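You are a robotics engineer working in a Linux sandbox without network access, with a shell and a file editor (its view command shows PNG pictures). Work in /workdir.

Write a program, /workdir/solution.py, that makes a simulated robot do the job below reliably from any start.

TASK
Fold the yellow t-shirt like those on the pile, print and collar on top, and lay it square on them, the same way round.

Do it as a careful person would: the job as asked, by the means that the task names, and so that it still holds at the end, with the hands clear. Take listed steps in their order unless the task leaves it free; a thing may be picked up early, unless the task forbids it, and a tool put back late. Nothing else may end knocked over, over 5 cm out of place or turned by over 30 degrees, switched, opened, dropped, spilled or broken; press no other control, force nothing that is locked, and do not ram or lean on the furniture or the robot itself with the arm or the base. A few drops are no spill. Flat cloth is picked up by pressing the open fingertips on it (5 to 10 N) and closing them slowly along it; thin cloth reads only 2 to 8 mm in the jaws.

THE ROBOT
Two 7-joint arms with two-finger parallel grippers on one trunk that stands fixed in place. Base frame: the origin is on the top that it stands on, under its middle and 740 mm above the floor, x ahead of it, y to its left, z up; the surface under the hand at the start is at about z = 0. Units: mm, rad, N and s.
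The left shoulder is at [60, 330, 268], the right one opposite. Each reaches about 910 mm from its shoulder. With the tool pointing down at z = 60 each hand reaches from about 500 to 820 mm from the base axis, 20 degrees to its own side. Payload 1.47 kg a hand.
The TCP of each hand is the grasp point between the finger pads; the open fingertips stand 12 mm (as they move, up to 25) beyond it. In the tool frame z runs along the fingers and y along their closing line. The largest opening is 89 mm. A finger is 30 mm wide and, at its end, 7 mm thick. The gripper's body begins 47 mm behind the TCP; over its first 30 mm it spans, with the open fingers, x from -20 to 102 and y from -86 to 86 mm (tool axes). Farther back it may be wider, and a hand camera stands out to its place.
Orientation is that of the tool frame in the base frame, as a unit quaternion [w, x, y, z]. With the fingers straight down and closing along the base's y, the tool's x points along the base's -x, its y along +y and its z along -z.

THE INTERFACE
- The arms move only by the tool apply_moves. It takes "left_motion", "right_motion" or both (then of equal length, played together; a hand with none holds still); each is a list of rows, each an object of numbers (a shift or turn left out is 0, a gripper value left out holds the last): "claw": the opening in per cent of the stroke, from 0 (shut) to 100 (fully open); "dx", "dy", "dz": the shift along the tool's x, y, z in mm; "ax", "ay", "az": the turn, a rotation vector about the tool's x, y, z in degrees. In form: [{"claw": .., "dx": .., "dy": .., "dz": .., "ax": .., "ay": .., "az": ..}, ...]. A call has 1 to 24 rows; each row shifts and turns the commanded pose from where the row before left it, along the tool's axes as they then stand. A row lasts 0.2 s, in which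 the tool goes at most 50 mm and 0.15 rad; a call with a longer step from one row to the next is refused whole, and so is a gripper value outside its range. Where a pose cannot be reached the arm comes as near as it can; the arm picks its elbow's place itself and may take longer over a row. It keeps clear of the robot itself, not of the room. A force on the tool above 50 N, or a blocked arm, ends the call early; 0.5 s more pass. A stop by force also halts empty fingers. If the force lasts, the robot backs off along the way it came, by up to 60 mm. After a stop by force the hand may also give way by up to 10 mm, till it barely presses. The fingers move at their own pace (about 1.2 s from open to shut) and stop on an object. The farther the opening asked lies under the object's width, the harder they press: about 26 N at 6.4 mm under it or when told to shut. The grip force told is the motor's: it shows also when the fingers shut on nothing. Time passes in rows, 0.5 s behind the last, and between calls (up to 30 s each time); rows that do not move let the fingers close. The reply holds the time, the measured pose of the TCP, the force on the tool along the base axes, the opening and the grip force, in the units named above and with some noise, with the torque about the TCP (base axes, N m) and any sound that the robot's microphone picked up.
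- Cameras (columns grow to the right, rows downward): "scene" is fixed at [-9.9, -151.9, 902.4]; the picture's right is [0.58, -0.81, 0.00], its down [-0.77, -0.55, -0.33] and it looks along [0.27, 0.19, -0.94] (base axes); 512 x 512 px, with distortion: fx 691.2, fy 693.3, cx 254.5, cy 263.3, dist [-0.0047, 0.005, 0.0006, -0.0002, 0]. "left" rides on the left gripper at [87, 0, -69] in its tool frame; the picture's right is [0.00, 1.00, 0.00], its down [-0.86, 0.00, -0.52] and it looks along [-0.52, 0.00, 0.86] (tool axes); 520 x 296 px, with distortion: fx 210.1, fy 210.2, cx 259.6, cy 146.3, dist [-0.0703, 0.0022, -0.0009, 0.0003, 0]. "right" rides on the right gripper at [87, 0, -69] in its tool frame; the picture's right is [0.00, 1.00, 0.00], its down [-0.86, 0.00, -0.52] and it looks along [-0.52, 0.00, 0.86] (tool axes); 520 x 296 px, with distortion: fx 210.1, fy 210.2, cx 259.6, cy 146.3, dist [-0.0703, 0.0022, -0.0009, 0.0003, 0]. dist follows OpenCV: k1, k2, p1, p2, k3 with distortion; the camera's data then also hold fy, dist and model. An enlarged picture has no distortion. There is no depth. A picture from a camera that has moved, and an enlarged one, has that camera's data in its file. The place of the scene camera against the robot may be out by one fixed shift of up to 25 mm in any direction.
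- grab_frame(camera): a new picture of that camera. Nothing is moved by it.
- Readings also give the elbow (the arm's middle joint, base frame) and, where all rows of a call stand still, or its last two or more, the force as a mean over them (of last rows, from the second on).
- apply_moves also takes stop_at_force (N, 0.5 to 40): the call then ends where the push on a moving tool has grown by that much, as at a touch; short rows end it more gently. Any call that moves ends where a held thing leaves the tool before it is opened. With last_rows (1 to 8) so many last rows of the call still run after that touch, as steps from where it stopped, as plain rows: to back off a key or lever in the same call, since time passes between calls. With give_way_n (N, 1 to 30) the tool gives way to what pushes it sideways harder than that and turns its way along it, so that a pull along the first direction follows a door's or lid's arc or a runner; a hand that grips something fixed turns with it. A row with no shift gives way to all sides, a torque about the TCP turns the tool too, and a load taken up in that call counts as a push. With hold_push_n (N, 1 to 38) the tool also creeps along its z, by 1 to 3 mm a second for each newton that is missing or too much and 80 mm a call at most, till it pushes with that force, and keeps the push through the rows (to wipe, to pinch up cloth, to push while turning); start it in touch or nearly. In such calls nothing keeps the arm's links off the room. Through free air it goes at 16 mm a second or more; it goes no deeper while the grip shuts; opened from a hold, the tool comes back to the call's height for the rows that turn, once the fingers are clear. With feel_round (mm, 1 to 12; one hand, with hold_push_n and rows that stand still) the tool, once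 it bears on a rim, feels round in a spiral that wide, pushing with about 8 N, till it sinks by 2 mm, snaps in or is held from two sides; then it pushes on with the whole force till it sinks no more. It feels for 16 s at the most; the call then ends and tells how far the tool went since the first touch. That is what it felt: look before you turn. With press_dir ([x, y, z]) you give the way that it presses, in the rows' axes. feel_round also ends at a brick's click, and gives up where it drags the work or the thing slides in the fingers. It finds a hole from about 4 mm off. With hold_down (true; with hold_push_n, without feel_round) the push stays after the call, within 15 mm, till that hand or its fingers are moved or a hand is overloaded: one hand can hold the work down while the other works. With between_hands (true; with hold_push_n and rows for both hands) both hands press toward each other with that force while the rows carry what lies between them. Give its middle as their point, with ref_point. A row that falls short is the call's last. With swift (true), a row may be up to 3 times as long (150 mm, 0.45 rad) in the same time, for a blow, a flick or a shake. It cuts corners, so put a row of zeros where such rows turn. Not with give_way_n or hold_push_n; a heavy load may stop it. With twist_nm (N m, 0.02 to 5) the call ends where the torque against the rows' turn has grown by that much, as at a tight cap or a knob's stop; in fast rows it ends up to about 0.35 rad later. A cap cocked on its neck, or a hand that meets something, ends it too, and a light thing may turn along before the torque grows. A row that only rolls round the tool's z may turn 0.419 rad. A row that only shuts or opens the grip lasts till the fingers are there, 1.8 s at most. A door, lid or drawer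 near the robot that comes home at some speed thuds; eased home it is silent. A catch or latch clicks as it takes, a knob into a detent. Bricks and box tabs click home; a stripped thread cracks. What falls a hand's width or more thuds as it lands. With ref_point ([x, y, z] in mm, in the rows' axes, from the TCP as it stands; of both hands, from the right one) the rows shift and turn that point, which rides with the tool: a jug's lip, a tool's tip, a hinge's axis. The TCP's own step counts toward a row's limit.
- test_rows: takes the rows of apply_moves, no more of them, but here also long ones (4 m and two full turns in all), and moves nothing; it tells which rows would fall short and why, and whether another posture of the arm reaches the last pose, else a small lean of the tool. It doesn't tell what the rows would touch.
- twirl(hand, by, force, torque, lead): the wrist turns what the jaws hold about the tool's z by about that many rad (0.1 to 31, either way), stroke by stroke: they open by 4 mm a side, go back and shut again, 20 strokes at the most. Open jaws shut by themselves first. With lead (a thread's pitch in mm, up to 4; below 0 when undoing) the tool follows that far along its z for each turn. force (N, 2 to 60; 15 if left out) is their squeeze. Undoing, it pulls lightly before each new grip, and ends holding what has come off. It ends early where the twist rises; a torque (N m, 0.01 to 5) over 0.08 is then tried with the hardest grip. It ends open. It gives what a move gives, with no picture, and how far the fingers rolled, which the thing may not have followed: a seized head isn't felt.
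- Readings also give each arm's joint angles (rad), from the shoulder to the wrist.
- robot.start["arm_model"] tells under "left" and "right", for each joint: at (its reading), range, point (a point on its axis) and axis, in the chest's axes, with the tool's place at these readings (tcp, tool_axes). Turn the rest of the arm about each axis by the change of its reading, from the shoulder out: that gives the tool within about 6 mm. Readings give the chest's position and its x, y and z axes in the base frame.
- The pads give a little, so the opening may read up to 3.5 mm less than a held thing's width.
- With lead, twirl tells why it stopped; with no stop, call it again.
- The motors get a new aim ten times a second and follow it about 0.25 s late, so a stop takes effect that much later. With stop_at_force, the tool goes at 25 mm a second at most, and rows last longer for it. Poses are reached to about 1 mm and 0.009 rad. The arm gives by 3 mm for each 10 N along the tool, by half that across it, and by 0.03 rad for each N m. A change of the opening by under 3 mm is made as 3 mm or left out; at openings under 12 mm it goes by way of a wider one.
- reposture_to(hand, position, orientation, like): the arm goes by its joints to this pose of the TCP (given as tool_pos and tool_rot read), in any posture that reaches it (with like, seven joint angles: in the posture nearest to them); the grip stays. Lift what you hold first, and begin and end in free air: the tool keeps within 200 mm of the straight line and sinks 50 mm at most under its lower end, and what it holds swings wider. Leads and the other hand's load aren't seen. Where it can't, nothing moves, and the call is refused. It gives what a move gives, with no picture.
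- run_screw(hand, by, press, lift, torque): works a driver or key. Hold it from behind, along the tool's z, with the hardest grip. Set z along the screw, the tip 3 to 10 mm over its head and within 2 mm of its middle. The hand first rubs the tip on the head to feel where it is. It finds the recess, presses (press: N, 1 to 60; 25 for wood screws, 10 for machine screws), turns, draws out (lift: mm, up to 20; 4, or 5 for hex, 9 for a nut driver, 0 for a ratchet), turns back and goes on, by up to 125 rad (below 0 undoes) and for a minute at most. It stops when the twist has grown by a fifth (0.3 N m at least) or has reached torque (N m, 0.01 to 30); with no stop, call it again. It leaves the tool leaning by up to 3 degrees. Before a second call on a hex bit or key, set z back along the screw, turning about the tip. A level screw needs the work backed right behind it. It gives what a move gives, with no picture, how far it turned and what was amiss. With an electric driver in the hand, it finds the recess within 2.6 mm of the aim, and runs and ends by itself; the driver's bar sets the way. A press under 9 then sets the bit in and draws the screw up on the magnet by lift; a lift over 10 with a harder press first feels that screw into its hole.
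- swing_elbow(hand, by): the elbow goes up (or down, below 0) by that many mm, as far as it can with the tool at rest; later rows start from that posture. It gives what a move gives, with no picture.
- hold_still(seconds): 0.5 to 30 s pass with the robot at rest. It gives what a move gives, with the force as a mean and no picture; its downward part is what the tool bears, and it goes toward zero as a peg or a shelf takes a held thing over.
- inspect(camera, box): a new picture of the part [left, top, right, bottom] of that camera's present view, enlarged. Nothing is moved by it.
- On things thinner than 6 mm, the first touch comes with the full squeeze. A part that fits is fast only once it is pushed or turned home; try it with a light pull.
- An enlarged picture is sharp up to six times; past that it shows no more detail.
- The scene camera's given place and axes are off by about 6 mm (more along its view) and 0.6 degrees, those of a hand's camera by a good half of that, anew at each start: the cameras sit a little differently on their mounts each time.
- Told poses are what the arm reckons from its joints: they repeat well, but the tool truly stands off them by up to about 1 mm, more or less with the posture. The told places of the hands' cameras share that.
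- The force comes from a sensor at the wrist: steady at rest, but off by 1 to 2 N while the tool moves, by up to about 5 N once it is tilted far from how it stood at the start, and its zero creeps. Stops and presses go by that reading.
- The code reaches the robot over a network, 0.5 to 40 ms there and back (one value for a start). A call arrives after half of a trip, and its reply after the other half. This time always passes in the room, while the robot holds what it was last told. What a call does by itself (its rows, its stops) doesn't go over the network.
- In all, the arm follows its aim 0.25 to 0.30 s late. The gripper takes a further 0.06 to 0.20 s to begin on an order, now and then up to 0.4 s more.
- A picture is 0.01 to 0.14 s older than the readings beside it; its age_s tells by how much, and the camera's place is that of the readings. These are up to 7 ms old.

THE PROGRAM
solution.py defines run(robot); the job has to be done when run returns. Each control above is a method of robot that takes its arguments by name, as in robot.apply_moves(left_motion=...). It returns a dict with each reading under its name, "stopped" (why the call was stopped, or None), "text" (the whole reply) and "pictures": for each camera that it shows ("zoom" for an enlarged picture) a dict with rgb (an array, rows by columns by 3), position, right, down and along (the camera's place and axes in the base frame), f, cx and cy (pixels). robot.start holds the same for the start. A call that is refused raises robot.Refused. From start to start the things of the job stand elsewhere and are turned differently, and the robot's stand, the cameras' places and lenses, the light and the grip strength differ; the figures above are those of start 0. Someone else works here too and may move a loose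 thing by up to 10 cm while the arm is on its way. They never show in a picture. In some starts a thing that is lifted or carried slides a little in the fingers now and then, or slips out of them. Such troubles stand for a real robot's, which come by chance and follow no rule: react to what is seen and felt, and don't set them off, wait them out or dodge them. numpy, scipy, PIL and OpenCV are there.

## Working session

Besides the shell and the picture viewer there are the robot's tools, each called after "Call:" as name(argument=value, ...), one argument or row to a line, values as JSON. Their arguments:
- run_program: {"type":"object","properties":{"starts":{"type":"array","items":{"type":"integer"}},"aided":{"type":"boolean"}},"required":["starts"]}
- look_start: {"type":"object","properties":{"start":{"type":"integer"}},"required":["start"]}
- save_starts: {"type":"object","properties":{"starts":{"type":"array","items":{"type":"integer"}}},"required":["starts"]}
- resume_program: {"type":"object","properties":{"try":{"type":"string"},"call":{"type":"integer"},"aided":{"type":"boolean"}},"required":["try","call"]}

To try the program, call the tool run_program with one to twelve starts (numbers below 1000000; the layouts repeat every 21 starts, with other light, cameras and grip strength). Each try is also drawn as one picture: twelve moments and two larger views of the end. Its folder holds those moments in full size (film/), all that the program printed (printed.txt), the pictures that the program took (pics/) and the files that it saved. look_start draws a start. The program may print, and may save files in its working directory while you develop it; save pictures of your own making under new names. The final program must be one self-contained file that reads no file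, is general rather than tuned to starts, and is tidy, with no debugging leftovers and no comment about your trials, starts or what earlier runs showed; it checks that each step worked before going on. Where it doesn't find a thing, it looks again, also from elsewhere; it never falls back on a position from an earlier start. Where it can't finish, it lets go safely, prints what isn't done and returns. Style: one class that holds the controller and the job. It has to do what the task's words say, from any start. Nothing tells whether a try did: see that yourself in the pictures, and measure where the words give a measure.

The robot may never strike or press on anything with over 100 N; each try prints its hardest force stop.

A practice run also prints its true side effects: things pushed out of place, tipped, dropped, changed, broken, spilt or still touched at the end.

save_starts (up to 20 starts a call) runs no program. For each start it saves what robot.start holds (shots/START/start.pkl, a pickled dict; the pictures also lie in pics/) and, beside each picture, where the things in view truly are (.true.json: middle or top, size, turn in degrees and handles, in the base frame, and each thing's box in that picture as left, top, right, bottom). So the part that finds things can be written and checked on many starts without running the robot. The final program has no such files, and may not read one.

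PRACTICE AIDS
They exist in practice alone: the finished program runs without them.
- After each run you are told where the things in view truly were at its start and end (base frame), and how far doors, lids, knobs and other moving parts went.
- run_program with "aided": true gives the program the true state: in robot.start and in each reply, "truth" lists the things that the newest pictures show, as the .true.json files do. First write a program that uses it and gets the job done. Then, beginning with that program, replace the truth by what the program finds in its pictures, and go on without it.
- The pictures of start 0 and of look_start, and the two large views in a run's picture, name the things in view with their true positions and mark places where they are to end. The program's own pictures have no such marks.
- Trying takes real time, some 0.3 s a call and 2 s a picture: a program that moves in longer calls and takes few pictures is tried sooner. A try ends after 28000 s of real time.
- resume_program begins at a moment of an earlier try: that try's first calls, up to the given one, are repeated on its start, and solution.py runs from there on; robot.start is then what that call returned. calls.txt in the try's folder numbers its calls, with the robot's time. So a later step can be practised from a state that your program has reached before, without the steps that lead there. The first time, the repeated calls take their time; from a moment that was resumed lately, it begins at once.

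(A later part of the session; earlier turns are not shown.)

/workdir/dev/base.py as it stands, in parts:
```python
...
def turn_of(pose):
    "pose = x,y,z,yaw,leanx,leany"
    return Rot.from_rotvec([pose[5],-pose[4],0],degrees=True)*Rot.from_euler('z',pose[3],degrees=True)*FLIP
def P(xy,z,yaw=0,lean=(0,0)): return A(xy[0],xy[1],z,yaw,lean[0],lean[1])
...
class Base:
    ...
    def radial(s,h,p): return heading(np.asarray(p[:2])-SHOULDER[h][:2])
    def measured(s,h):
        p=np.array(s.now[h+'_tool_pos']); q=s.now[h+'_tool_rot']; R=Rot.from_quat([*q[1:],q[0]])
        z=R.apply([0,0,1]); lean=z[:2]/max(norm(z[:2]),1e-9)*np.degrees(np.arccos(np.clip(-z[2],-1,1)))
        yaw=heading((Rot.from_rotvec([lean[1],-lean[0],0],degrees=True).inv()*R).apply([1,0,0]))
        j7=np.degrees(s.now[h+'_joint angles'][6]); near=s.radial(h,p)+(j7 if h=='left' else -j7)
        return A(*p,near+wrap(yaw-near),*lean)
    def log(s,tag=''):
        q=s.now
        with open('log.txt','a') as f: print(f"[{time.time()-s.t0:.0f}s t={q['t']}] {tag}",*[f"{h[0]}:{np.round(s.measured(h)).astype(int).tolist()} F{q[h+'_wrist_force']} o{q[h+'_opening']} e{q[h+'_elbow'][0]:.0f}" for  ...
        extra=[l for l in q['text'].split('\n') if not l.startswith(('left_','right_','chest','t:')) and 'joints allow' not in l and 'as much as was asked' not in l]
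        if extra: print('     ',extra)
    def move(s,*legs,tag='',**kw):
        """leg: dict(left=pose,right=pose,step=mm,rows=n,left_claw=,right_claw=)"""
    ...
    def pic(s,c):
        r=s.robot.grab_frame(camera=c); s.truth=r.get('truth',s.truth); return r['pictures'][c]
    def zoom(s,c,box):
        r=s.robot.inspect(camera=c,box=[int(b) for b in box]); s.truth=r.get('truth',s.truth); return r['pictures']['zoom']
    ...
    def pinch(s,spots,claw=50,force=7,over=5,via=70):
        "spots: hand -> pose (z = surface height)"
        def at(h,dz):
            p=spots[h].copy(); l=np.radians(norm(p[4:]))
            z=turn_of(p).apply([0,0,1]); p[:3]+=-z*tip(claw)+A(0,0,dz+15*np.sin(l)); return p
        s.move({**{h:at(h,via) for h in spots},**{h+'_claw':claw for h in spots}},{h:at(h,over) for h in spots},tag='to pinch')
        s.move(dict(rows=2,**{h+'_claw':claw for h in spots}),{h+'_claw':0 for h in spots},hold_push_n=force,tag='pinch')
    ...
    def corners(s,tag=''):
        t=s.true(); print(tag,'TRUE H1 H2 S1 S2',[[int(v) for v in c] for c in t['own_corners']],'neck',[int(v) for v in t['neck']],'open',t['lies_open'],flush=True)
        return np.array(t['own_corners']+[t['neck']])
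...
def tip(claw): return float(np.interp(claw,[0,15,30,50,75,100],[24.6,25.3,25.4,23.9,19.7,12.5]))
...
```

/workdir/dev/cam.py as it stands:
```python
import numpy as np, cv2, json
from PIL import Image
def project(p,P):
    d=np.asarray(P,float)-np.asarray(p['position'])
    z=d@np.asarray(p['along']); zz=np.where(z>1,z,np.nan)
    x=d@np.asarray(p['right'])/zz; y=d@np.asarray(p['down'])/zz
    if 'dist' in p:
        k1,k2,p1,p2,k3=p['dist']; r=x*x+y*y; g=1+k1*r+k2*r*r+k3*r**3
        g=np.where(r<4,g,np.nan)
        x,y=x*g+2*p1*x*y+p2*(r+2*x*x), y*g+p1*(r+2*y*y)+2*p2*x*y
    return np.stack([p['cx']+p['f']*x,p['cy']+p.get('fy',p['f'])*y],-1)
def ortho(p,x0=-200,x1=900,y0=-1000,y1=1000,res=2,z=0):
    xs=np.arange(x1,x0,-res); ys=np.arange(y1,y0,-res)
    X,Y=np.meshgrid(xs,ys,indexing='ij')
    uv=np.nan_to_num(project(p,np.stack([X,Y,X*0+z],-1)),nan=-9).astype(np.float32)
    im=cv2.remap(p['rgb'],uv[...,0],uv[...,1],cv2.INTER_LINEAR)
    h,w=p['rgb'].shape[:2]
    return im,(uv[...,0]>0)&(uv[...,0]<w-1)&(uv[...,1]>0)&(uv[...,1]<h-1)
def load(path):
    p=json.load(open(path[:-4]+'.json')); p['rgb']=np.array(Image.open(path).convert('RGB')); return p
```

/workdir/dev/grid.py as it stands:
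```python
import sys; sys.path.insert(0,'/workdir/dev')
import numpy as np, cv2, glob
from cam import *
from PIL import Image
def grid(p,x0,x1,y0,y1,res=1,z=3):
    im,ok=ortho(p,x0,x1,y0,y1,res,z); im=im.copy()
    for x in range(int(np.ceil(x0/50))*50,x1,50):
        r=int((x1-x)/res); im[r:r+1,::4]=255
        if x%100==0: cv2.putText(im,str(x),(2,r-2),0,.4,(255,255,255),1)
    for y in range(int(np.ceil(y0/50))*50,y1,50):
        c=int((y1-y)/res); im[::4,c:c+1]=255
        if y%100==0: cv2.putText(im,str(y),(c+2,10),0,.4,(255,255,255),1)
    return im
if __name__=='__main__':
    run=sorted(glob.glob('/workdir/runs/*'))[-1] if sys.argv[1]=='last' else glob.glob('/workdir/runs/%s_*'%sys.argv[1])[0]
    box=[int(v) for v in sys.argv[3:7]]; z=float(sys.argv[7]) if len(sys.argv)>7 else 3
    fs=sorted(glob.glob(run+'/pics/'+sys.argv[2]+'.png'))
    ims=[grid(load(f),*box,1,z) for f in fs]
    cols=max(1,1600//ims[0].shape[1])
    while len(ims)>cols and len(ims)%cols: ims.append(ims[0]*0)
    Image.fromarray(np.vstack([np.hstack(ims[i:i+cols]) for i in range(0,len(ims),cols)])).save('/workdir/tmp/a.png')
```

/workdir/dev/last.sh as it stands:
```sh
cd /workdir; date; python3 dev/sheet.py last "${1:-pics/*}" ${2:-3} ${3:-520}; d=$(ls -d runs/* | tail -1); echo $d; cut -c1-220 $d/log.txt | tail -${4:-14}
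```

```bash
cd /workdir; bash dev/last.sh 'pics/*' 3 520 30
```

```text
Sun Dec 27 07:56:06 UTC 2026
runs/012_start4
[2s t=82.8]  l:[298, 120, 200, 0, 0, 0] F[0.5, 0.4, -0.4] o44.1 e37 r:[441, -300, 399, 0, 20, 0] F[-0.3, -0.1, 0.1] o88.8 e99
[6s t=84.6] to pinch l:[211, 104, 31, 0, 0, 0] F[0.0, 0.2, 0.5] o31.2 e74 r:[441, -300, 399, 0, 20, 0] F[-0.2, 0.0, 0.2] o88.8 e99
[47s t=90.6] pinch l:[212, 102, 29, 0, 0, 0] F[0.1, 0.1, 6.8] o4.5 e75 r:[441, -300, 399, 0, 20, 0] F[-0.3, -0.4, 0.0] o88.8 e99
[67s t=93.6] fold l:[228, -106, 36, 0, -3, 40] F[-0.3, 0.1, -0.2] o3.9 e114 r:[441, -300, 399, 0, 20, 0] F[-0.2, -0.1, 0.3] o88.8 e99
[83s t=96.7] let go l:[228, -90, 170, 0, 0, 0] F[0.3, 0.2, -0.4] o26.7 e80 r:[441, -300, 399, 0, 20, 0] F[-0.3, 0.0, 0.4] o88.8 e99
[88s t=99.5] to pinch l:[522, 77, 25, 0, 0, 0] F[0.8, 0.2, 0.9] o30.9 e200 r:[441, -300, 399, 0, 20, 0] F[-0.3, -0.2, 0.1] o88.8 e99
[90s t=101.7] pinch l:[522, 73, 24, 0, 0, 0] F[-0.4, -3.5, 6.0] o0.0 e201 r:[441, -300, 399, 0, 20, 0] F[-0.3, 0.1, 0.1] o88.8 e99
[96s t=103.7] fold l:[522, -32, 37, 0, 0, 40] F[-0.3, 0.0, 0.1] o0.0 e224 r:[441, -300, 399, 0, 20, 0] F[-0.5, -0.1, 0.1] o88.8 e98
[109s t=106.9] let go l:[522, -16, 171, 0, 0, 0] F[-0.1, 0.6, 0.1] o26.7 e167 r:[441, -300, 399, 0, 20, 0] F[-0.3, -0.2, 0.0] o88.8 e99
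[112s t=110.1]  l:[399, 331, 298, 0, 0, 0] F[0.0, 0.4, -0.4] o26.7 e-11 r:[440, -71, 489, 0, 25, 0] F[0.0, -0.3, -0.1] o88.8 e140
[117s t=113.9]  l:[399, 331, 298, 0, 0, 0] F[0.0, 0.4, -0.1] o26.7 e-11 r:[302, -237, 199, 90, 0, 0] F[-0.1, -0.1, 0.1] o88.8 e155
[122s t=115.7] to pinch l:[399, 331, 298, 0, 0, 0] F[0.0, 0.5, -0.3] o26.7 e-11 r:[209, -236, 40, 90, 0, 0] F[-0.3, -0.3, 0.3] o30.9 e44
[160s t=121.7] pinch l:[399, 331, 298, 0, 0, 0] F[0.0, 0.3, -0.3] o26.7 e-11 r:[210, -236, 31, 90, 0, 0] F[-0.3, 0.0, 3.2] o2.4 e43
[176s t=124.0] fold l:[399, 331, 298, 0, 0, 0] F[-0.1, 0.5, 0.0] o26.7 e-11 r:[226, -59, 72, 90, -4, -39] F[0.1, 0.2, 0.2] o2.4 e348
[188s t=125.9] let go l:[399, 331, 298, 0, 0, 0] F[-0.1, 0.3, 0.0] o26.7 e-11 r:[227, -59, 72, 90, -4, -39] F[-0.5, 0.1, 0.2] o26.4 e345
[202s t=128.4] to pinch l:[399, 331, 298, 0, 0, 0] F[-0.1, 0.3, 0.2] o26.7 e-11 r:[519, -205, 29, 90, 0, 0] F[-0.1, 0.0, 0.2] o31.5 e264
[218s t=131.2] pinch l:[399, 331, 298, 0, 0, 0] F[0.1, 0.3, 0.3] o26.7 e-11 r:[521, -205, 26, 89, 1, 0] F[1.1, -0.4, 8.2] o0.0 e263
[230s t=133.2] fold l:[399, 332, 298, 0, 0, 0] F[-0.1, 0.3, 0.2] o26.7 e-12 r:[518, -102, 36, 90, 0, -40] F[-0.3, 0.1, 0.5] o0.0 e353
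[244s t=135.2] let go l:[399, 331, 298, 0, 0, 0] F[-0.2, 0.1, 0.1] o26.7 e-11 r:[518, -83, 55, 91, 0, -40] F[-1.0, 0.7, 0.8] o26.7 e356
[250s t=139.5]  l:[398, 332, 297, 0, 0, 0] F[-0.1, 0.0, 0.3] o26.7 e-13 r:[440, -69, 490, 0, 25, 0] F[-0.4, -0.2, 0.1] o88.5 e287
```

View /workdir/tmp/a.png

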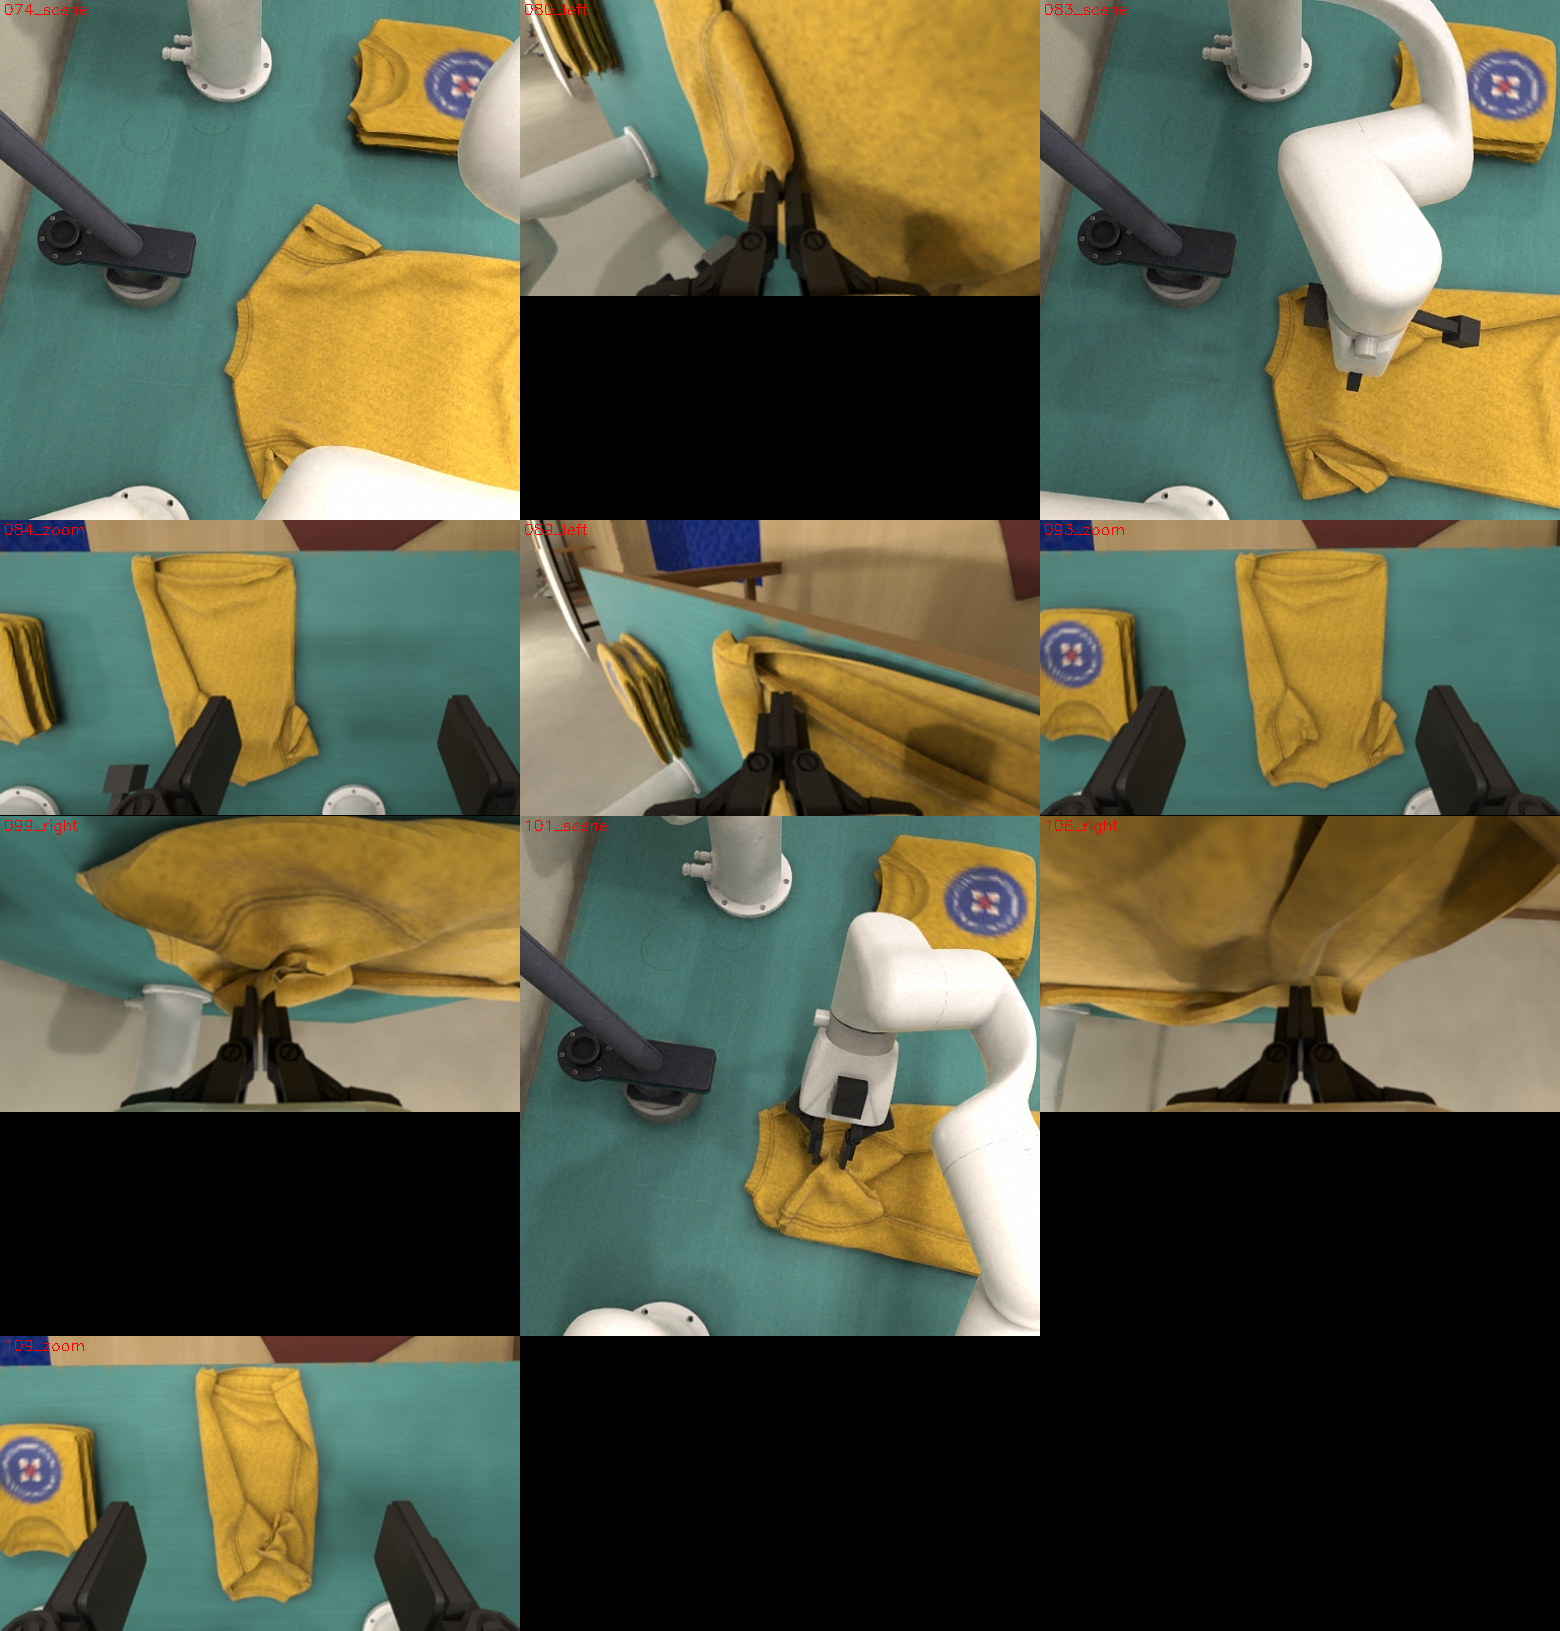

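```bash
cd /workdir; python3 - <<'E'
import pickle,numpy as np
np.set_printoptions(precision=3,suppress=True,linewidth=150)
s=pickle.load(open('shots/4/start.pkl','rb'))
for h in ('left','right'):
    m=s['arm_model'][h]
    for k in m: print(h,k,np.array(m[k]).tolist())
with open('runs/012_start4/moves.pkl','rb') as f:
    while 1:
        try: a,e,b=pickle.load(f)
        except EOFError: break
        print(b['t'],np.array(b['right_joint angles']),b['right_elbow'])
E
python3 dev/grid.py 012 '109*' 50 600 -350 450; tail -3 runs/012_start4/calls.txt
```

```text
left at [0.8135, -0.21939, -0.12619, 1.92562, -0.02793, 1.43344, -2.44695]
left range [[-3.05433, 3.05433], [-2.02458, 2.05949], [-3.05433, 3.05433], [-0.05236, 3.15905], [-3.05433, 3.05433], [-1.65806, 3.10669], [-3.05433, 3.05433]]
left point [[60.0, 330.0, 0.0], [60.0, 330.0, 0.0], [16.2, 376.4, 286.0], [55.9, 344.0, 297.3], [326.2, 121.8, 327.3], [326.2, 121.8, 327.3], [384.6, 73.1, 230.3]]
left axis [[0.0, 0.0, -1.0], [0.7267, 0.6869, 0.0], [0.1495, -0.1582, -0.976], [0.6366, 0.7707, -0.0274], [-0.7614, 0.6338, 0.1366], [0.6398, 0.7686, 0.0002], [-0.0004, 0.0001, 1.0]]
left slides [False, False, False, False, False, False, False]
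left tcp [384.7, 73.1, 80.5]
left tool_axes [[-1.0, -0.0004, -0.0004], [-0.0004, 1.0, -0.0001], [0.0004, -0.0001, -1.0]]
right at [1.27601, -0.78767, -0.69551, 2.15234, -0.47124, 1.63694, -2.43561]
right range [[-3.05433, 3.05433], [-2.02458, 2.05949], [-3.05433, 3.05433], [-0.05236, 3.15905], [-3.05433, 3.05433], [-1.65806, 3.10669], [-3.05433, 3.05433]]
right point [[60.0, -330.0, 0.0], [60.0, -330.0, 0.0], [-0.3, -528.7, 206.7], [40.1, -511.3, 235.3], [318.8, -318.4, 327.2], [318.8, -318.4, 327.2], [376.5, -268.8, 230.3]]
right axis [[0.0, 0.0, 1.0], [-0.9569, 0.2905, 0.0], [-0.2059, -0.6782, 0.7055], [-0.6033, 0.6556, 0.4542], [0.757, 0.65, 0.0672], [-0.6515, 0.7586, 0.0013], [0.0, 0.0016, -1.0]]
right slides [False, False, False, False, False, False, False]
right tcp [376.5, -268.5, 80.5]
right tool_axes [[-1.0, -0.0036, 0.0], [-0.0036, 1.0, 0.0016], [0.0, 0.0016, -1.0]]
82.8 [ 1.592 -1.114 -0.702  2.11  -0.96   1.723  0.878] [99.1, -575.0, 433.1]
84.6 [ 1.592 -1.112 -0.702  2.11  -0.96   1.723  0.878] [99.0, -574.1, 434.0]
90.6 [ 1.592 -1.112 -0.702  2.11  -0.96   1.723  0.878] [99.0, -574.1, 434.0]
93.6 [ 1.592 -1.112 -0.702  2.11  -0.958  1.723  0.878] [99.0, -574.1, 434.0]
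96.7 [ 1.592 -1.112 -0.702  2.11  -0.958  1.721  0.878] [99.0, -574.1, 434.0]
99.5 [ 1.59  -1.112 -0.702  2.11  -0.958  1.721  0.878] [99.0, -574.1, 434.0]
101.7 [ 1.59  -1.112 -0.702  2.11  -0.958  1.721  0.878] [99.0, -574.1, 434.0]
103.7 [ 1.59  -1.112 -0.702  2.11  -0.958  1.721  0.878] [97.9, -574.0, 434.1]
106.9 [ 1.59  -1.11  -0.702  2.11  -0.958  1.721  0.878] [99.0, -573.8, 433.9]
110.1 [ 2.002 -0.482 -0.85   1.642 -0.759  1.607  1.066] [140.0, -408.8, 543.8]
113.9 [ 1.758 -1.538 -0.904  2.639 -0.955  1.84  -0.222] [154.9, -609.0, 310.0]
115.7 [ 1.342 -1.662 -1.456  3.154 -1.454  1.66  -0.216] [44.1, -627.0, 247.8]
121.7 [ 1.333 -1.747 -1.567  3.159 -1.567  1.747 -0.222] [43.0, -623.1, 217.1]
124.0 [ 3.06  -1.33  -1.597  2.087 -1.014  2.018  0.476] [348.1, -300.9, 337.1]
125.9 [ 3.061 -1.279 -1.62   2.091 -0.993  1.979  0.452] [345.0, -300.0, 349.9]
128.4 [ 2.149 -1.592 -1.541  2.107 -1.574  1.604 -0.457] [264.1, -546.9, 264.1]
131.2 [ 2.147 -1.59  -1.552  2.108 -1.585  1.588 -0.449] [263.0, -547.0, 262.9]
133.2 [ 3.019 -1.356 -1.777  1.517 -1.497  2.065 -0.255] [352.8, -314.1, 319.9]
135.2 [ 3.058 -1.522 -1.562  1.454 -1.686  2.265 -0.271] [356.1, -302.0, 283.3]
139.5 [ 2.761 -1.021 -0.763  1.557 -1.407  2.222  1.335] [286.9, -382.0, 453.0]
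80 135.2 s apply_moves
81 139.5 s apply_moves
82 139.5 s inspect
```

View /workdir/tmp/a.png

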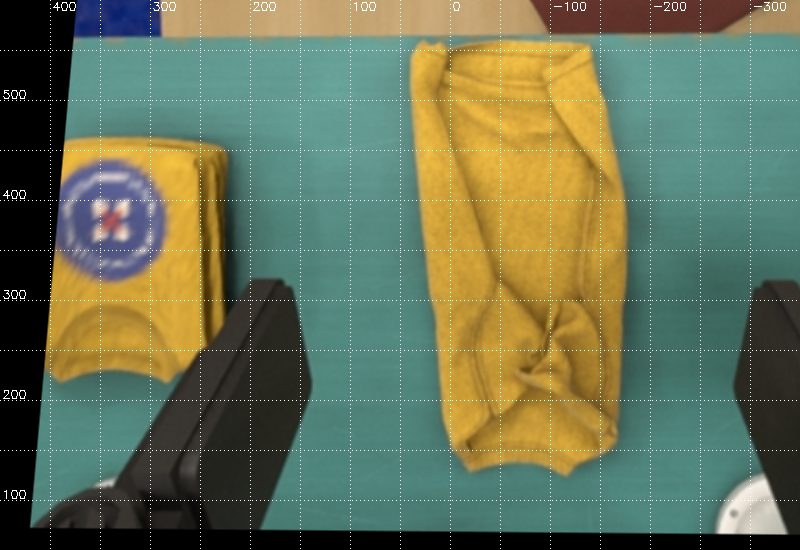

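```bash
cd /workdir; cat >> dev/base.py <<'E'
def at(xy,z,yaw,lean=(0,0),claw=0):
    p=P(xy,z,yaw,lean); p[:3]-=turn_of(p).apply([0,0,1])*tip(claw); return p
def quat(p):
    q=turn_of(p).as_quat(); return [float(q[3]),*map(float,q[:3])]
def repost(j,h,p):
    r=np.radians(j.radial(h,p)); sg=-1 if h=='left' else 1
    like=[sg*r,0,0,1.6,0,1.4,-sg*(np.radians(p[3])-r)]
    j.now=j.robot.reposture_to(hand=h,position=[float(v) for v in p[:3]],orientation=quat(p),like=[float(v) for v in like]); j.aim[h]=j.measured(h); j.log('repost '+str(j.now[h+'_joint angles']))
E
cat > solution.py <<'E'
import sys; sys.path.insert(0,'/workdir/dev')
from base import *
def look(j,h,x=440,y=-70):
    j.move({h:P((x,y),490,0,(25,0)),h+'_claw':100}); j.zoom(h,[140,60,380,240])
def run(robot):
    j=Base(robot)
    repost(j,'right',P((300,-70),250,90,(0,0)))
    h='right'; Y=-72
    j.pinch({h:P((152,Y),0,90,(0,0))},claw=45,via=60,over=6)
    j.move({h:at((175,Y),80,90,(-8,0)),'step':30},{h:at((260,Y),165,90,(-15,0)),'step':30},tag='fold'); j.pic('left')
    j.move({h:at((380,Y),170,90,(-22,0)),'step':30},{h:at((490,Y),90,90,(-30,0)),'step':30},{h:at((548,Y),35,90,(-35,0)),'step':20},tag='fold'); j.pic('left'); j.pic(h)
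    j.move({h+'_claw':40,'rows':3},{h:at((565,Y),65,90,(-30,0))},{h:at((500,Y),200,60,(0,0))},tag='let go')
    look(j,h); j.corners()
E
```

```text
(no output)
```

Call:
resume_program(
  try="012_start4",
  call=82,
  aided=true,
)

```text
start 4: the program ran to its end; ended at 160 s after 11 calls; force stops 0; side effects: none; picture: runs/013_start4/film.png
truly, at the start (base frame, mm): yellow t-shirt middle [306.0, -7.0, 26.0], its own corners (two of the hem, then the upper outer ends) [[288.0, -4.0, 1.0], [331.0, -55.0, 1.0], [358.0, -87.0, 5.0], [229.0, 54.0, 1.0]], the middle of its top edge [326.0, -121.0, 1.0], 24% lying open; folded yellow t-shirt middle [351.0, 310.0, 52.0], turned 89.0 degrees; folded yellow t-shirt middle [344.0, 305.0, 31.0], turned 90.0 degrees; folded yellow t-shirt middle [351.0, 314.0, 10.0], turned 88.0 degrees
truly, at the end (base frame, mm): yellow t-shirt middle [434.0, -74.0, 17.0], its own corners (two of the hem, then the upper outer ends) [[548.0, 10.0, 21.0], [528.0, -116.0, 4.0], [371.0, -145.0, 31.0], [423.0, -96.0, 5.0]], the middle of its top edge [533.0, -69.0, 14.0], 30% lying open; folded yellow t-shirt middle [351.0, 310.0, 52.0], turned 89.0 degrees; folded yellow t-shirt middle [344.0, 305.0, 31.0], turned 90.0 degrees; folded yellow t-shirt middle [351.0, 314.0, 10.0], turned 88.0 degrees
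 TRUE H1 H2 S1 S2 [[548, 10, 21], [528, -116, 4], [371, -145, 31], [423, -96, 5]] neck [533, -69, 14] open 0.3
```

```bash
cd /workdir; bash dev/last.sh 'pics/*' 3 520 30; cp tmp/a.png tmp/b.png; python3 dev/grid.py last '*zoom' 50 650 -350 450
```

```text
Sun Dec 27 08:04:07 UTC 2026
runs/013_start4
[4s t=142.6] repost [0.883, -0.407, -0.054, 2.374, -0.023, 1.176, -0.728] l:[398, 332, 296, 0, 0, 0] F[-0.1, 0.2, 0.3] o26.7 e-13 r:[301, -70, 250, 90, 0, 0] F[0.0, 0.0, 0.1] o88.5 e19
[8s t=144.7] to pinch l:[398, 332, 296, 0, 0, 0] F[-0.1, 0.1, 0.2] o26.7 e-13 r:[152, -72, 30, 90, 0, 0] F[0.1, -0.4, 0.1] o39.9 e47
[22s t=146.7] pinch l:[398, 332, 296, 0, 0, 0] F[0.0, 0.0, 0.4] o26.7 e-13 r:[153, -69, 26, 90, 0, 0] F[1.1, -0.1, 7.1] o2.4 e51
[48s t=149.7] fold l:[398, 332, 296, 0, 0, 0] F[-0.2, 0.2, 0.3] o26.7 e-13 r:[265, -72, 184, 90, -15, -1] F[-0.2, 0.2, -0.3] o2.4 e46
[77s t=153.3] fold l:[398, 332, 296, 0, 0, 0] F[-0.1, 0.0, 0.4] o26.7 e-13 r:[560, -72, 50, 90, -35, 0] F[-0.4, 0.2, 0.3] o2.4 e317
[90s t=157.3] let go l:[398, 332, 296, 0, 0, 0] F[-0.1, 0.0, 0.4] o26.7 e-13 r:[500, -72, 220, 60, 0, 0] F[-0.5, -0.4, 0.2] o35.7 e133
[93s t=159.7]  l:[398, 332, 296, 0, 0, 0] F[-0.1, 0.1, 0.3] o26.7 e-13 r:[440, -69, 485, 0, 25, 0] F[-0.3, 0.1, -0.1] o88.5 e57
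```

View /workdir/tmp/b.png

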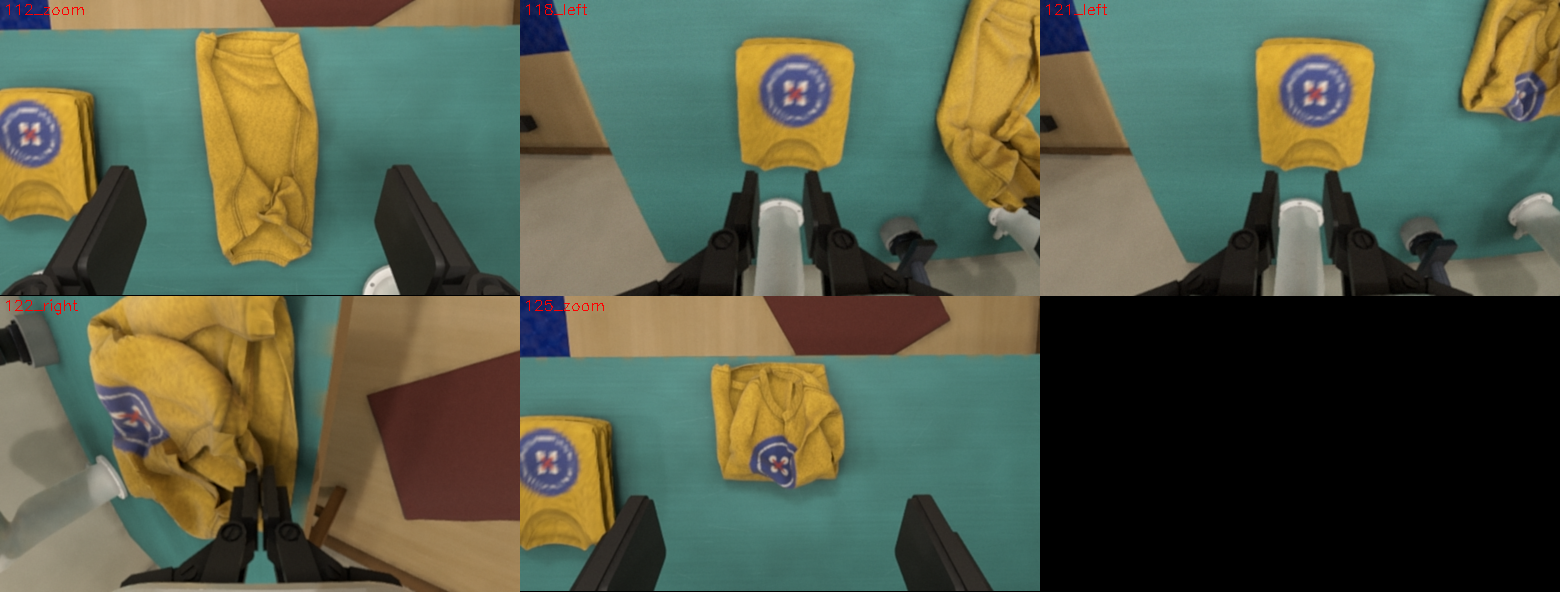

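View /workdir/tmp/a.png

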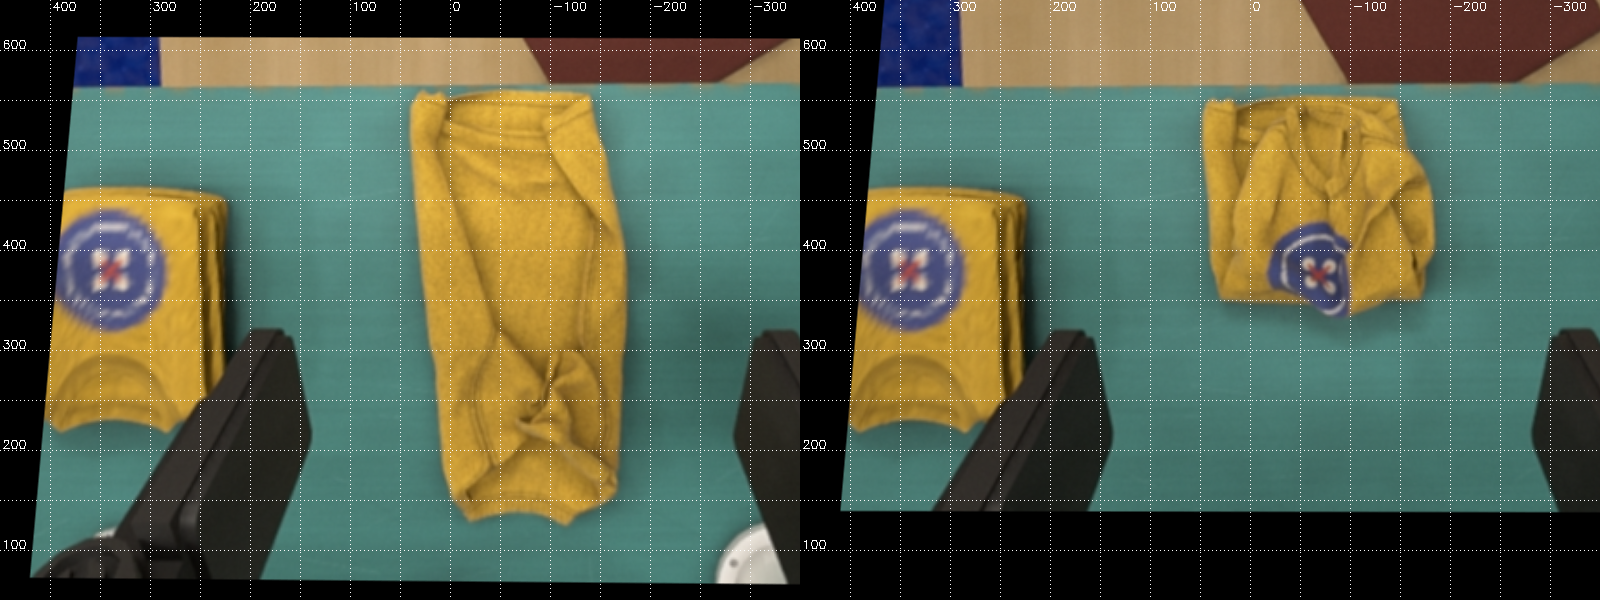

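```bash
cd /workdir; cat > solution.py <<'E'
import sys; sys.path.insert(0,'/workdir/dev')
from base import *
def look(j,h,x=440,y=-70):
    j.move({h:P((x,y),490,0,(25,0)),h+'_claw':100}); j.zoom(h,[140,60,380,240])
def run(robot):
    j=Base(robot)
    repost(j,'right',P((450,-150),250,-60,(0,0)))
    j.move(dict(left=P((450,60),250,60)))
    j.pinch(dict(left=P((533,20),0,70,(8,-5)),right=P((533,-124),0,-70,(8,5))),claw=50,via=60,over=6)
    def both(x,z,l,y=-55,w=73): return dict(left=at((x,y+w),z,70,(l,-5)),right=at((x,y-w),z,-70,(l,5)),step=30)
    j.move(both(510,80,8),both(440,160,8,-58),both(330,175,5,-64),both(230,100,0,-70),both(165,35,0,-73),tag='fold'); j.pic('left'); j.pic('scene')
    j.move(dict(left_claw=40,right_claw=40,rows=3),both(155,70,0,-73),both(250,200,0,-73,120),dict(left=P((400,300),300,0),right=P((400,-150),300,0)),tag='let go')
    look(j,'right'); j.corners()
E
```

```text
(no output)
```

Call:
resume_program(
  try="012_start4",
  call=82,
  aided=true,
)

```text
start 4: the program ran to its end; ended at 162 s after 10 calls; force stops 0; side effects: none; picture: runs/014_start4/film.png
truly, at the start (base frame, mm): yellow t-shirt middle [306.0, -7.0, 26.0], its own corners (two of the hem, then the upper outer ends) [[288.0, -4.0, 1.0], [331.0, -55.0, 1.0], [358.0, -87.0, 5.0], [229.0, 54.0, 1.0]], the middle of its top edge [326.0, -121.0, 1.0], 24% lying open; folded yellow t-shirt middle [351.0, 310.0, 52.0], turned 89.0 degrees; folded yellow t-shirt middle [344.0, 305.0, 31.0], turned 90.0 degrees; folded yellow t-shirt middle [351.0, 314.0, 10.0], turned 88.0 degrees
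truly, at the end (base frame, mm): yellow t-shirt middle [241.0, -76.0, 15.0], its own corners (two of the hem, then the upper outer ends) [[113.0, -31.0, 6.0], [156.0, -142.0, 35.0], [219.0, -65.0, 21.0], [227.0, -97.0, 9.0]], the middle of its top edge [142.0, -66.0, 2.0], 26% lying open; folded yellow t-shirt middle [351.0, 310.0, 52.0], turned 89.0 degrees; folded yellow t-shirt middle [344.0, 305.0, 31.0], turned 90.0 degrees; folded yellow t-shirt middle [351.0, 314.0, 10.0], turned 88.0 degrees
GUARD fold right -71.55743542321753 -0.03605312306389363
GUARD let go right 63.024188833001475 0.0015640416573732274
 TRUE H1 H2 S1 S2 [[113, -31, 6], [156, -142, 35], [219, -65, 21], [227, -97, 9]] neck [142, -66, 2] open 0.26
```

```bash
cd /workdir; bash dev/last.sh 'pics/*' 4 400 30; cp tmp/a.png tmp/b.png; python3 dev/grid.py last '*zoom' 50 650 -350 450; tail -1 $(ls -d runs/* | tail -1)/calls.txt
```

```text
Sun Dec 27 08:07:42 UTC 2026
runs/014_start4
[5s t=143.1] repost [0.426, -0.147, 0.007, 2.138, 0.002, 1.15, 1.478] l:[398, 332, 297, 0, 0, 0] F[-0.1, 0.1, 0.2] o26.7 e-13 r:[450, -150, 250, -60, 0, 0] F[-0.4, 0.2, 0.4] o88.5 e68
[7s t=145.4]  l:[451, 60, 250, 60, 0, 0] F[0.4, 0.3, 0.1] o26.7 e105 r:[450, -150, 250, -60, 0, 0] F[-0.4, 0.2, 0.4] o88.5 e68
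[16s t=147.2] to pinch l:[531, 22, 33, 70, 8, -5] F[0.0, 0.3, 1.8] o44.7 e197 r:[530, -126, 34, -70, 8, 5] F[-0.9, -0.6, 2.9] o44.4 e205
[51s t=149.8] pinch l:[532, 22, 31, 70, 8, -5] F[0.0, 0.7, 7.0] o5.1 e199 r:[531, -125, 31, -70, 8, 5] F[-2.0, -0.9, 7.0] o3.9 e207
[101s t=155.1] fold l:[164, 2, 58, 70, 0, -5] F[0.2, 0.2, 0.3] o5.1 e65 r:[165, -150, 58, -70, 0, 5] F[0.3, 0.1, 0.1] o3.9 e83
[126s t=160.5] let go l:[400, 300, 297, 0, 0, 0] F[0.2, -0.1, -0.2] o35.1 e29 r:[401, -150, 296, 0, 0, 0] F[-0.6, -0.1, -0.1] o36.0 e212
[127s t=162.2]  l:[400, 300, 297, 0, 0, 0] F[0.1, -0.2, 0.0] o35.1 e29 r:[441, -70, 487, 0, 25, 0] F[-0.5, -0.1, -0.1] o88.8 e186
92 162.2 s inspect
```

View /workdir/tmp/b.png

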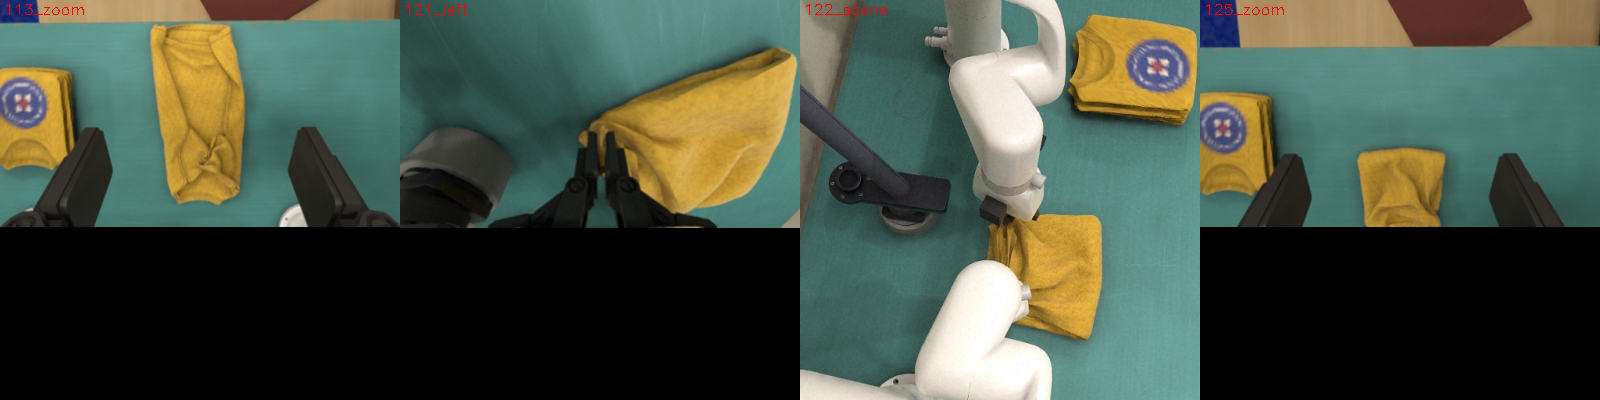

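View /workdir/tmp/a.png

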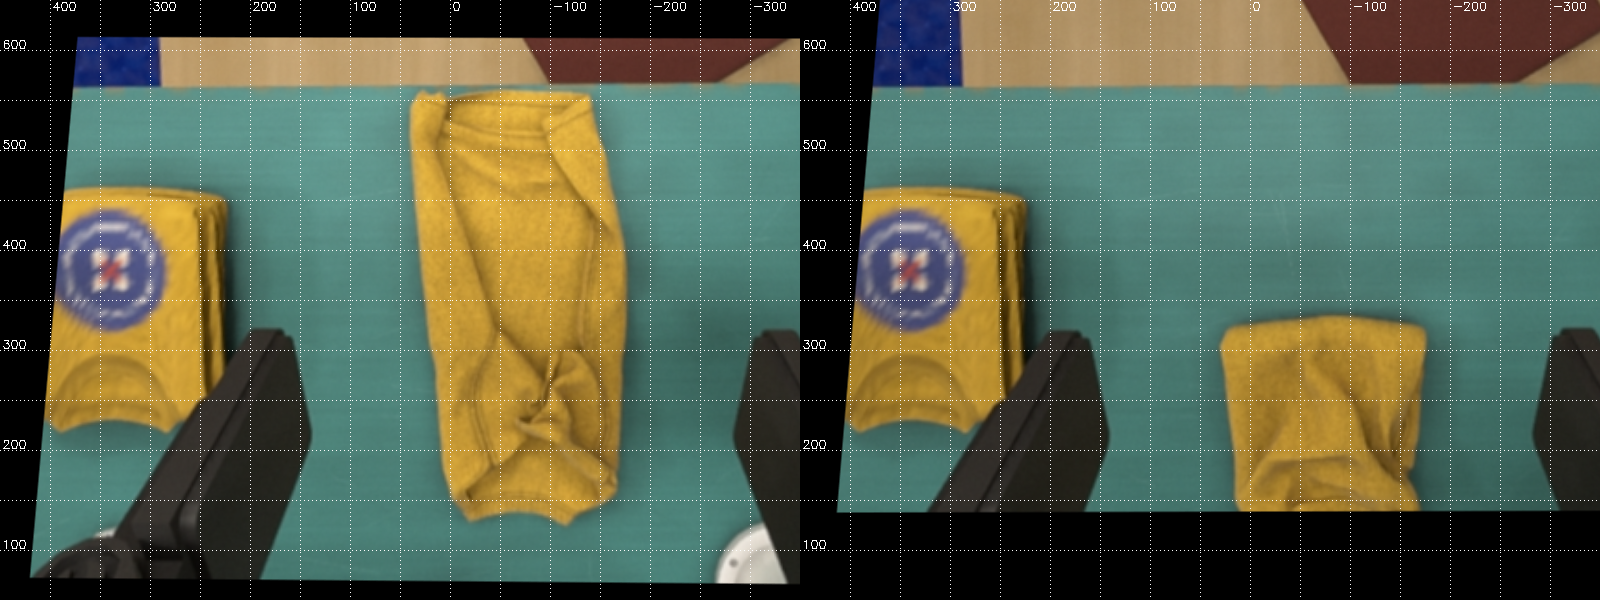

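```bash
cd /workdir; cat > solution.py <<'E'
import sys; sys.path.insert(0,'/workdir/dev')
from base import *
def run(robot):
    j=Base(robot)
    h='left'
    repost(j,'right',P((400,-330),250,40,(10,10)))
    j.move(dict(right=P((420,-230),200,-70,(0,75)),left=P((310,-72),150,-90)))
    j.pinch(dict(left=P((312,-72),12,-90)),claw=55,via=50,over=8)
    j.move({h:at((290,-72),100,-90),'step':30},{h:at((260,-50),330,-90),'step':35},tag='lift'); j.pic('right'); j.pic('scene')
    j.move({h:at((300,150),330,0,(-10,0))},{h:at((270,310),310,90,(-30,0))},dict(rows=3),tag='carry');  j.pic('right'); j.pic('scene'); j.corners()
    j.move({h:at((255,310),275,90,(-30,0)),'step':25},{h:at((340,310),215,90,(-35,0)),'step':25},{h:at((410,310),145,90,(-40,0)),'step':25},{h:at((450,310),88,90,(-45,0)),'step':20},tag='lay'); j.pic('right')
    j.move({h+'_claw':40,'rows':3},{h:at((475,310),120,90,(-40,0))},{h:at((450,310),250,60,(0,0))},{h:P((420,310),420,0,(25,0)),h+'_claw':100},tag='let go')
    j.zoom(h,[140,80,380,260]); j.pic('right'); j.pic('scene'); j.corners()
E
```

```text
(no output)
```

Call:
resume_program(
  try="014_start4",
  call=92,
  aided=true,
)

```text
start 4: the program ran to its end; ended at 193 s after 17 calls; force stops 0; side effects: none; picture: runs/015_start4/film.png
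truly, at the start (base frame, mm): yellow t-shirt middle [306.0, -7.0, 26.0], its own corners (two of the hem, then the upper outer ends) [[288.0, -4.0, 1.0], [331.0, -55.0, 1.0], [358.0, -87.0, 5.0], [229.0, 54.0, 1.0]], the middle of its top edge [326.0, -121.0, 1.0], 24% lying open; folded yellow t-shirt middle [351.0, 310.0, 52.0], turned 89.0 degrees; folded yellow t-shirt middle [344.0, 305.0, 31.0], turned 90.0 degrees; folded yellow t-shirt middle [351.0, 314.0, 10.0], turned 88.0 degrees
truly, at the end (base frame, mm): yellow t-shirt middle [346.0, 314.0, 83.0], its own corners (two of the hem, then the upper outer ends) [[323.0, 303.0, 64.0], [282.0, 402.0, 64.0], [218.0, 374.0, 49.0], [294.0, 313.0, 78.0]], the middle of its top edge [265.0, 329.0, 66.0], 28% lying open; folded yellow t-shirt middle [351.0, 310.0, 52.0], turned 89.0 degrees; folded yellow t-shirt middle [344.0, 305.0, 31.0], turned 90.0 degrees; folded yellow t-shirt middle [351.0, 314.0, 10.0], turned 88.0 degrees
 TRUE H1 H2 S1 S2 [[334, 302, 103], [289, 383, 100], [244, 377, 67], [279, 326, 166]] neck [258, 314, 92] open 0.12
 TRUE H1 H2 S1 S2 [[323, 303, 64], [282, 402, 64], [218, 374, 49], [294, 313, 78]] neck [265, 329, 66] open 0.28
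```

```bash
cd /workdir; bash dev/last.sh 'pics/*' 3 520 30; tail -1 $(ls -d runs/* | tail -1)/calls.txt
```

```text
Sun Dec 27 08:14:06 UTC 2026
runs/015_start4
[5s t=166.7] repost [-0.908, -0.754, 0.632, 2.519, 0.689, 1.244, -1.314] l:[400, 300, 297, 0, 0, 0] F[0.1, -0.1, -0.2] o35.1 e29 r:[401, -330, 250, 40, 10, 10] F[-0.7, -0.3, -0.2] o88.8 e-20
[10s t=170.7]  l:[308, -71, 151, -90, 0, 0] F[0.5, -0.2, -0.1] o35.1 e53 r:[420, -229, 200, -70, 0, 75] F[0.0, -1.2, 0.0] o88.8 e124
[16s t=172.0] to pinch l:[310, -71, 44, -90, 0, 0] F[0.2, 0.5, 0.3] o49.2 e47 r:[420, -230, 200, -70, 0, 75] F[0.0, -1.2, 0.0] o88.8 e124
[44s t=174.4] pinch l:[311, -72, 32, -90, 0, 0] F[-1.6, 0.4, 6.5] o4.5 e49 r:[420, -230, 200, -70, 0, 75] F[-0.1, -1.2, 0.0] o88.8 e124
[77s t=177.2] lift l:[260, -49, 351, -90, 0, 0] F[0.5, 0.2, -0.6] o4.5 e134 r:[420, -230, 200, -70, 0, 75] F[0.0, -1.3, -0.2] o88.8 e124
[140s t=182.6] carry l:[282, 311, 329, 90, -30, 0] F[-0.3, 0.0, -0.5] o3.9 e16 r:[420, -230, 200, -70, 0, 75] F[-0.1, -1.5, 0.0] o88.8 e124
[150s t=183.8] carry l:[282, 311, 329, 90, -30, 0] F[-0.1, 0.0, -0.5] o3.9 e16 r:[420, -230, 200, -70, 0, 75] F[0.0, -1.3, -0.1] o88.8 e124
[190s t=187.6] lay l:[467, 311, 102, 90, -45, 0] F[-1.0, 0.4, 0.6] o3.9 e268 r:[420, -230, 200, -70, 0, 75] F[-0.1, -1.2, -0.3] o88.8 e124
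[214s t=193.0] let go l:[420, 310, 417, 0, 25, 0] F[-0.3, 0.2, 0.4] o88.8 e-11 r:[420, -230, 200, -70, 0, 75] F[-0.3, -1.3, -0.3] o88.8 e124
109 193.1 s grab_frame
```

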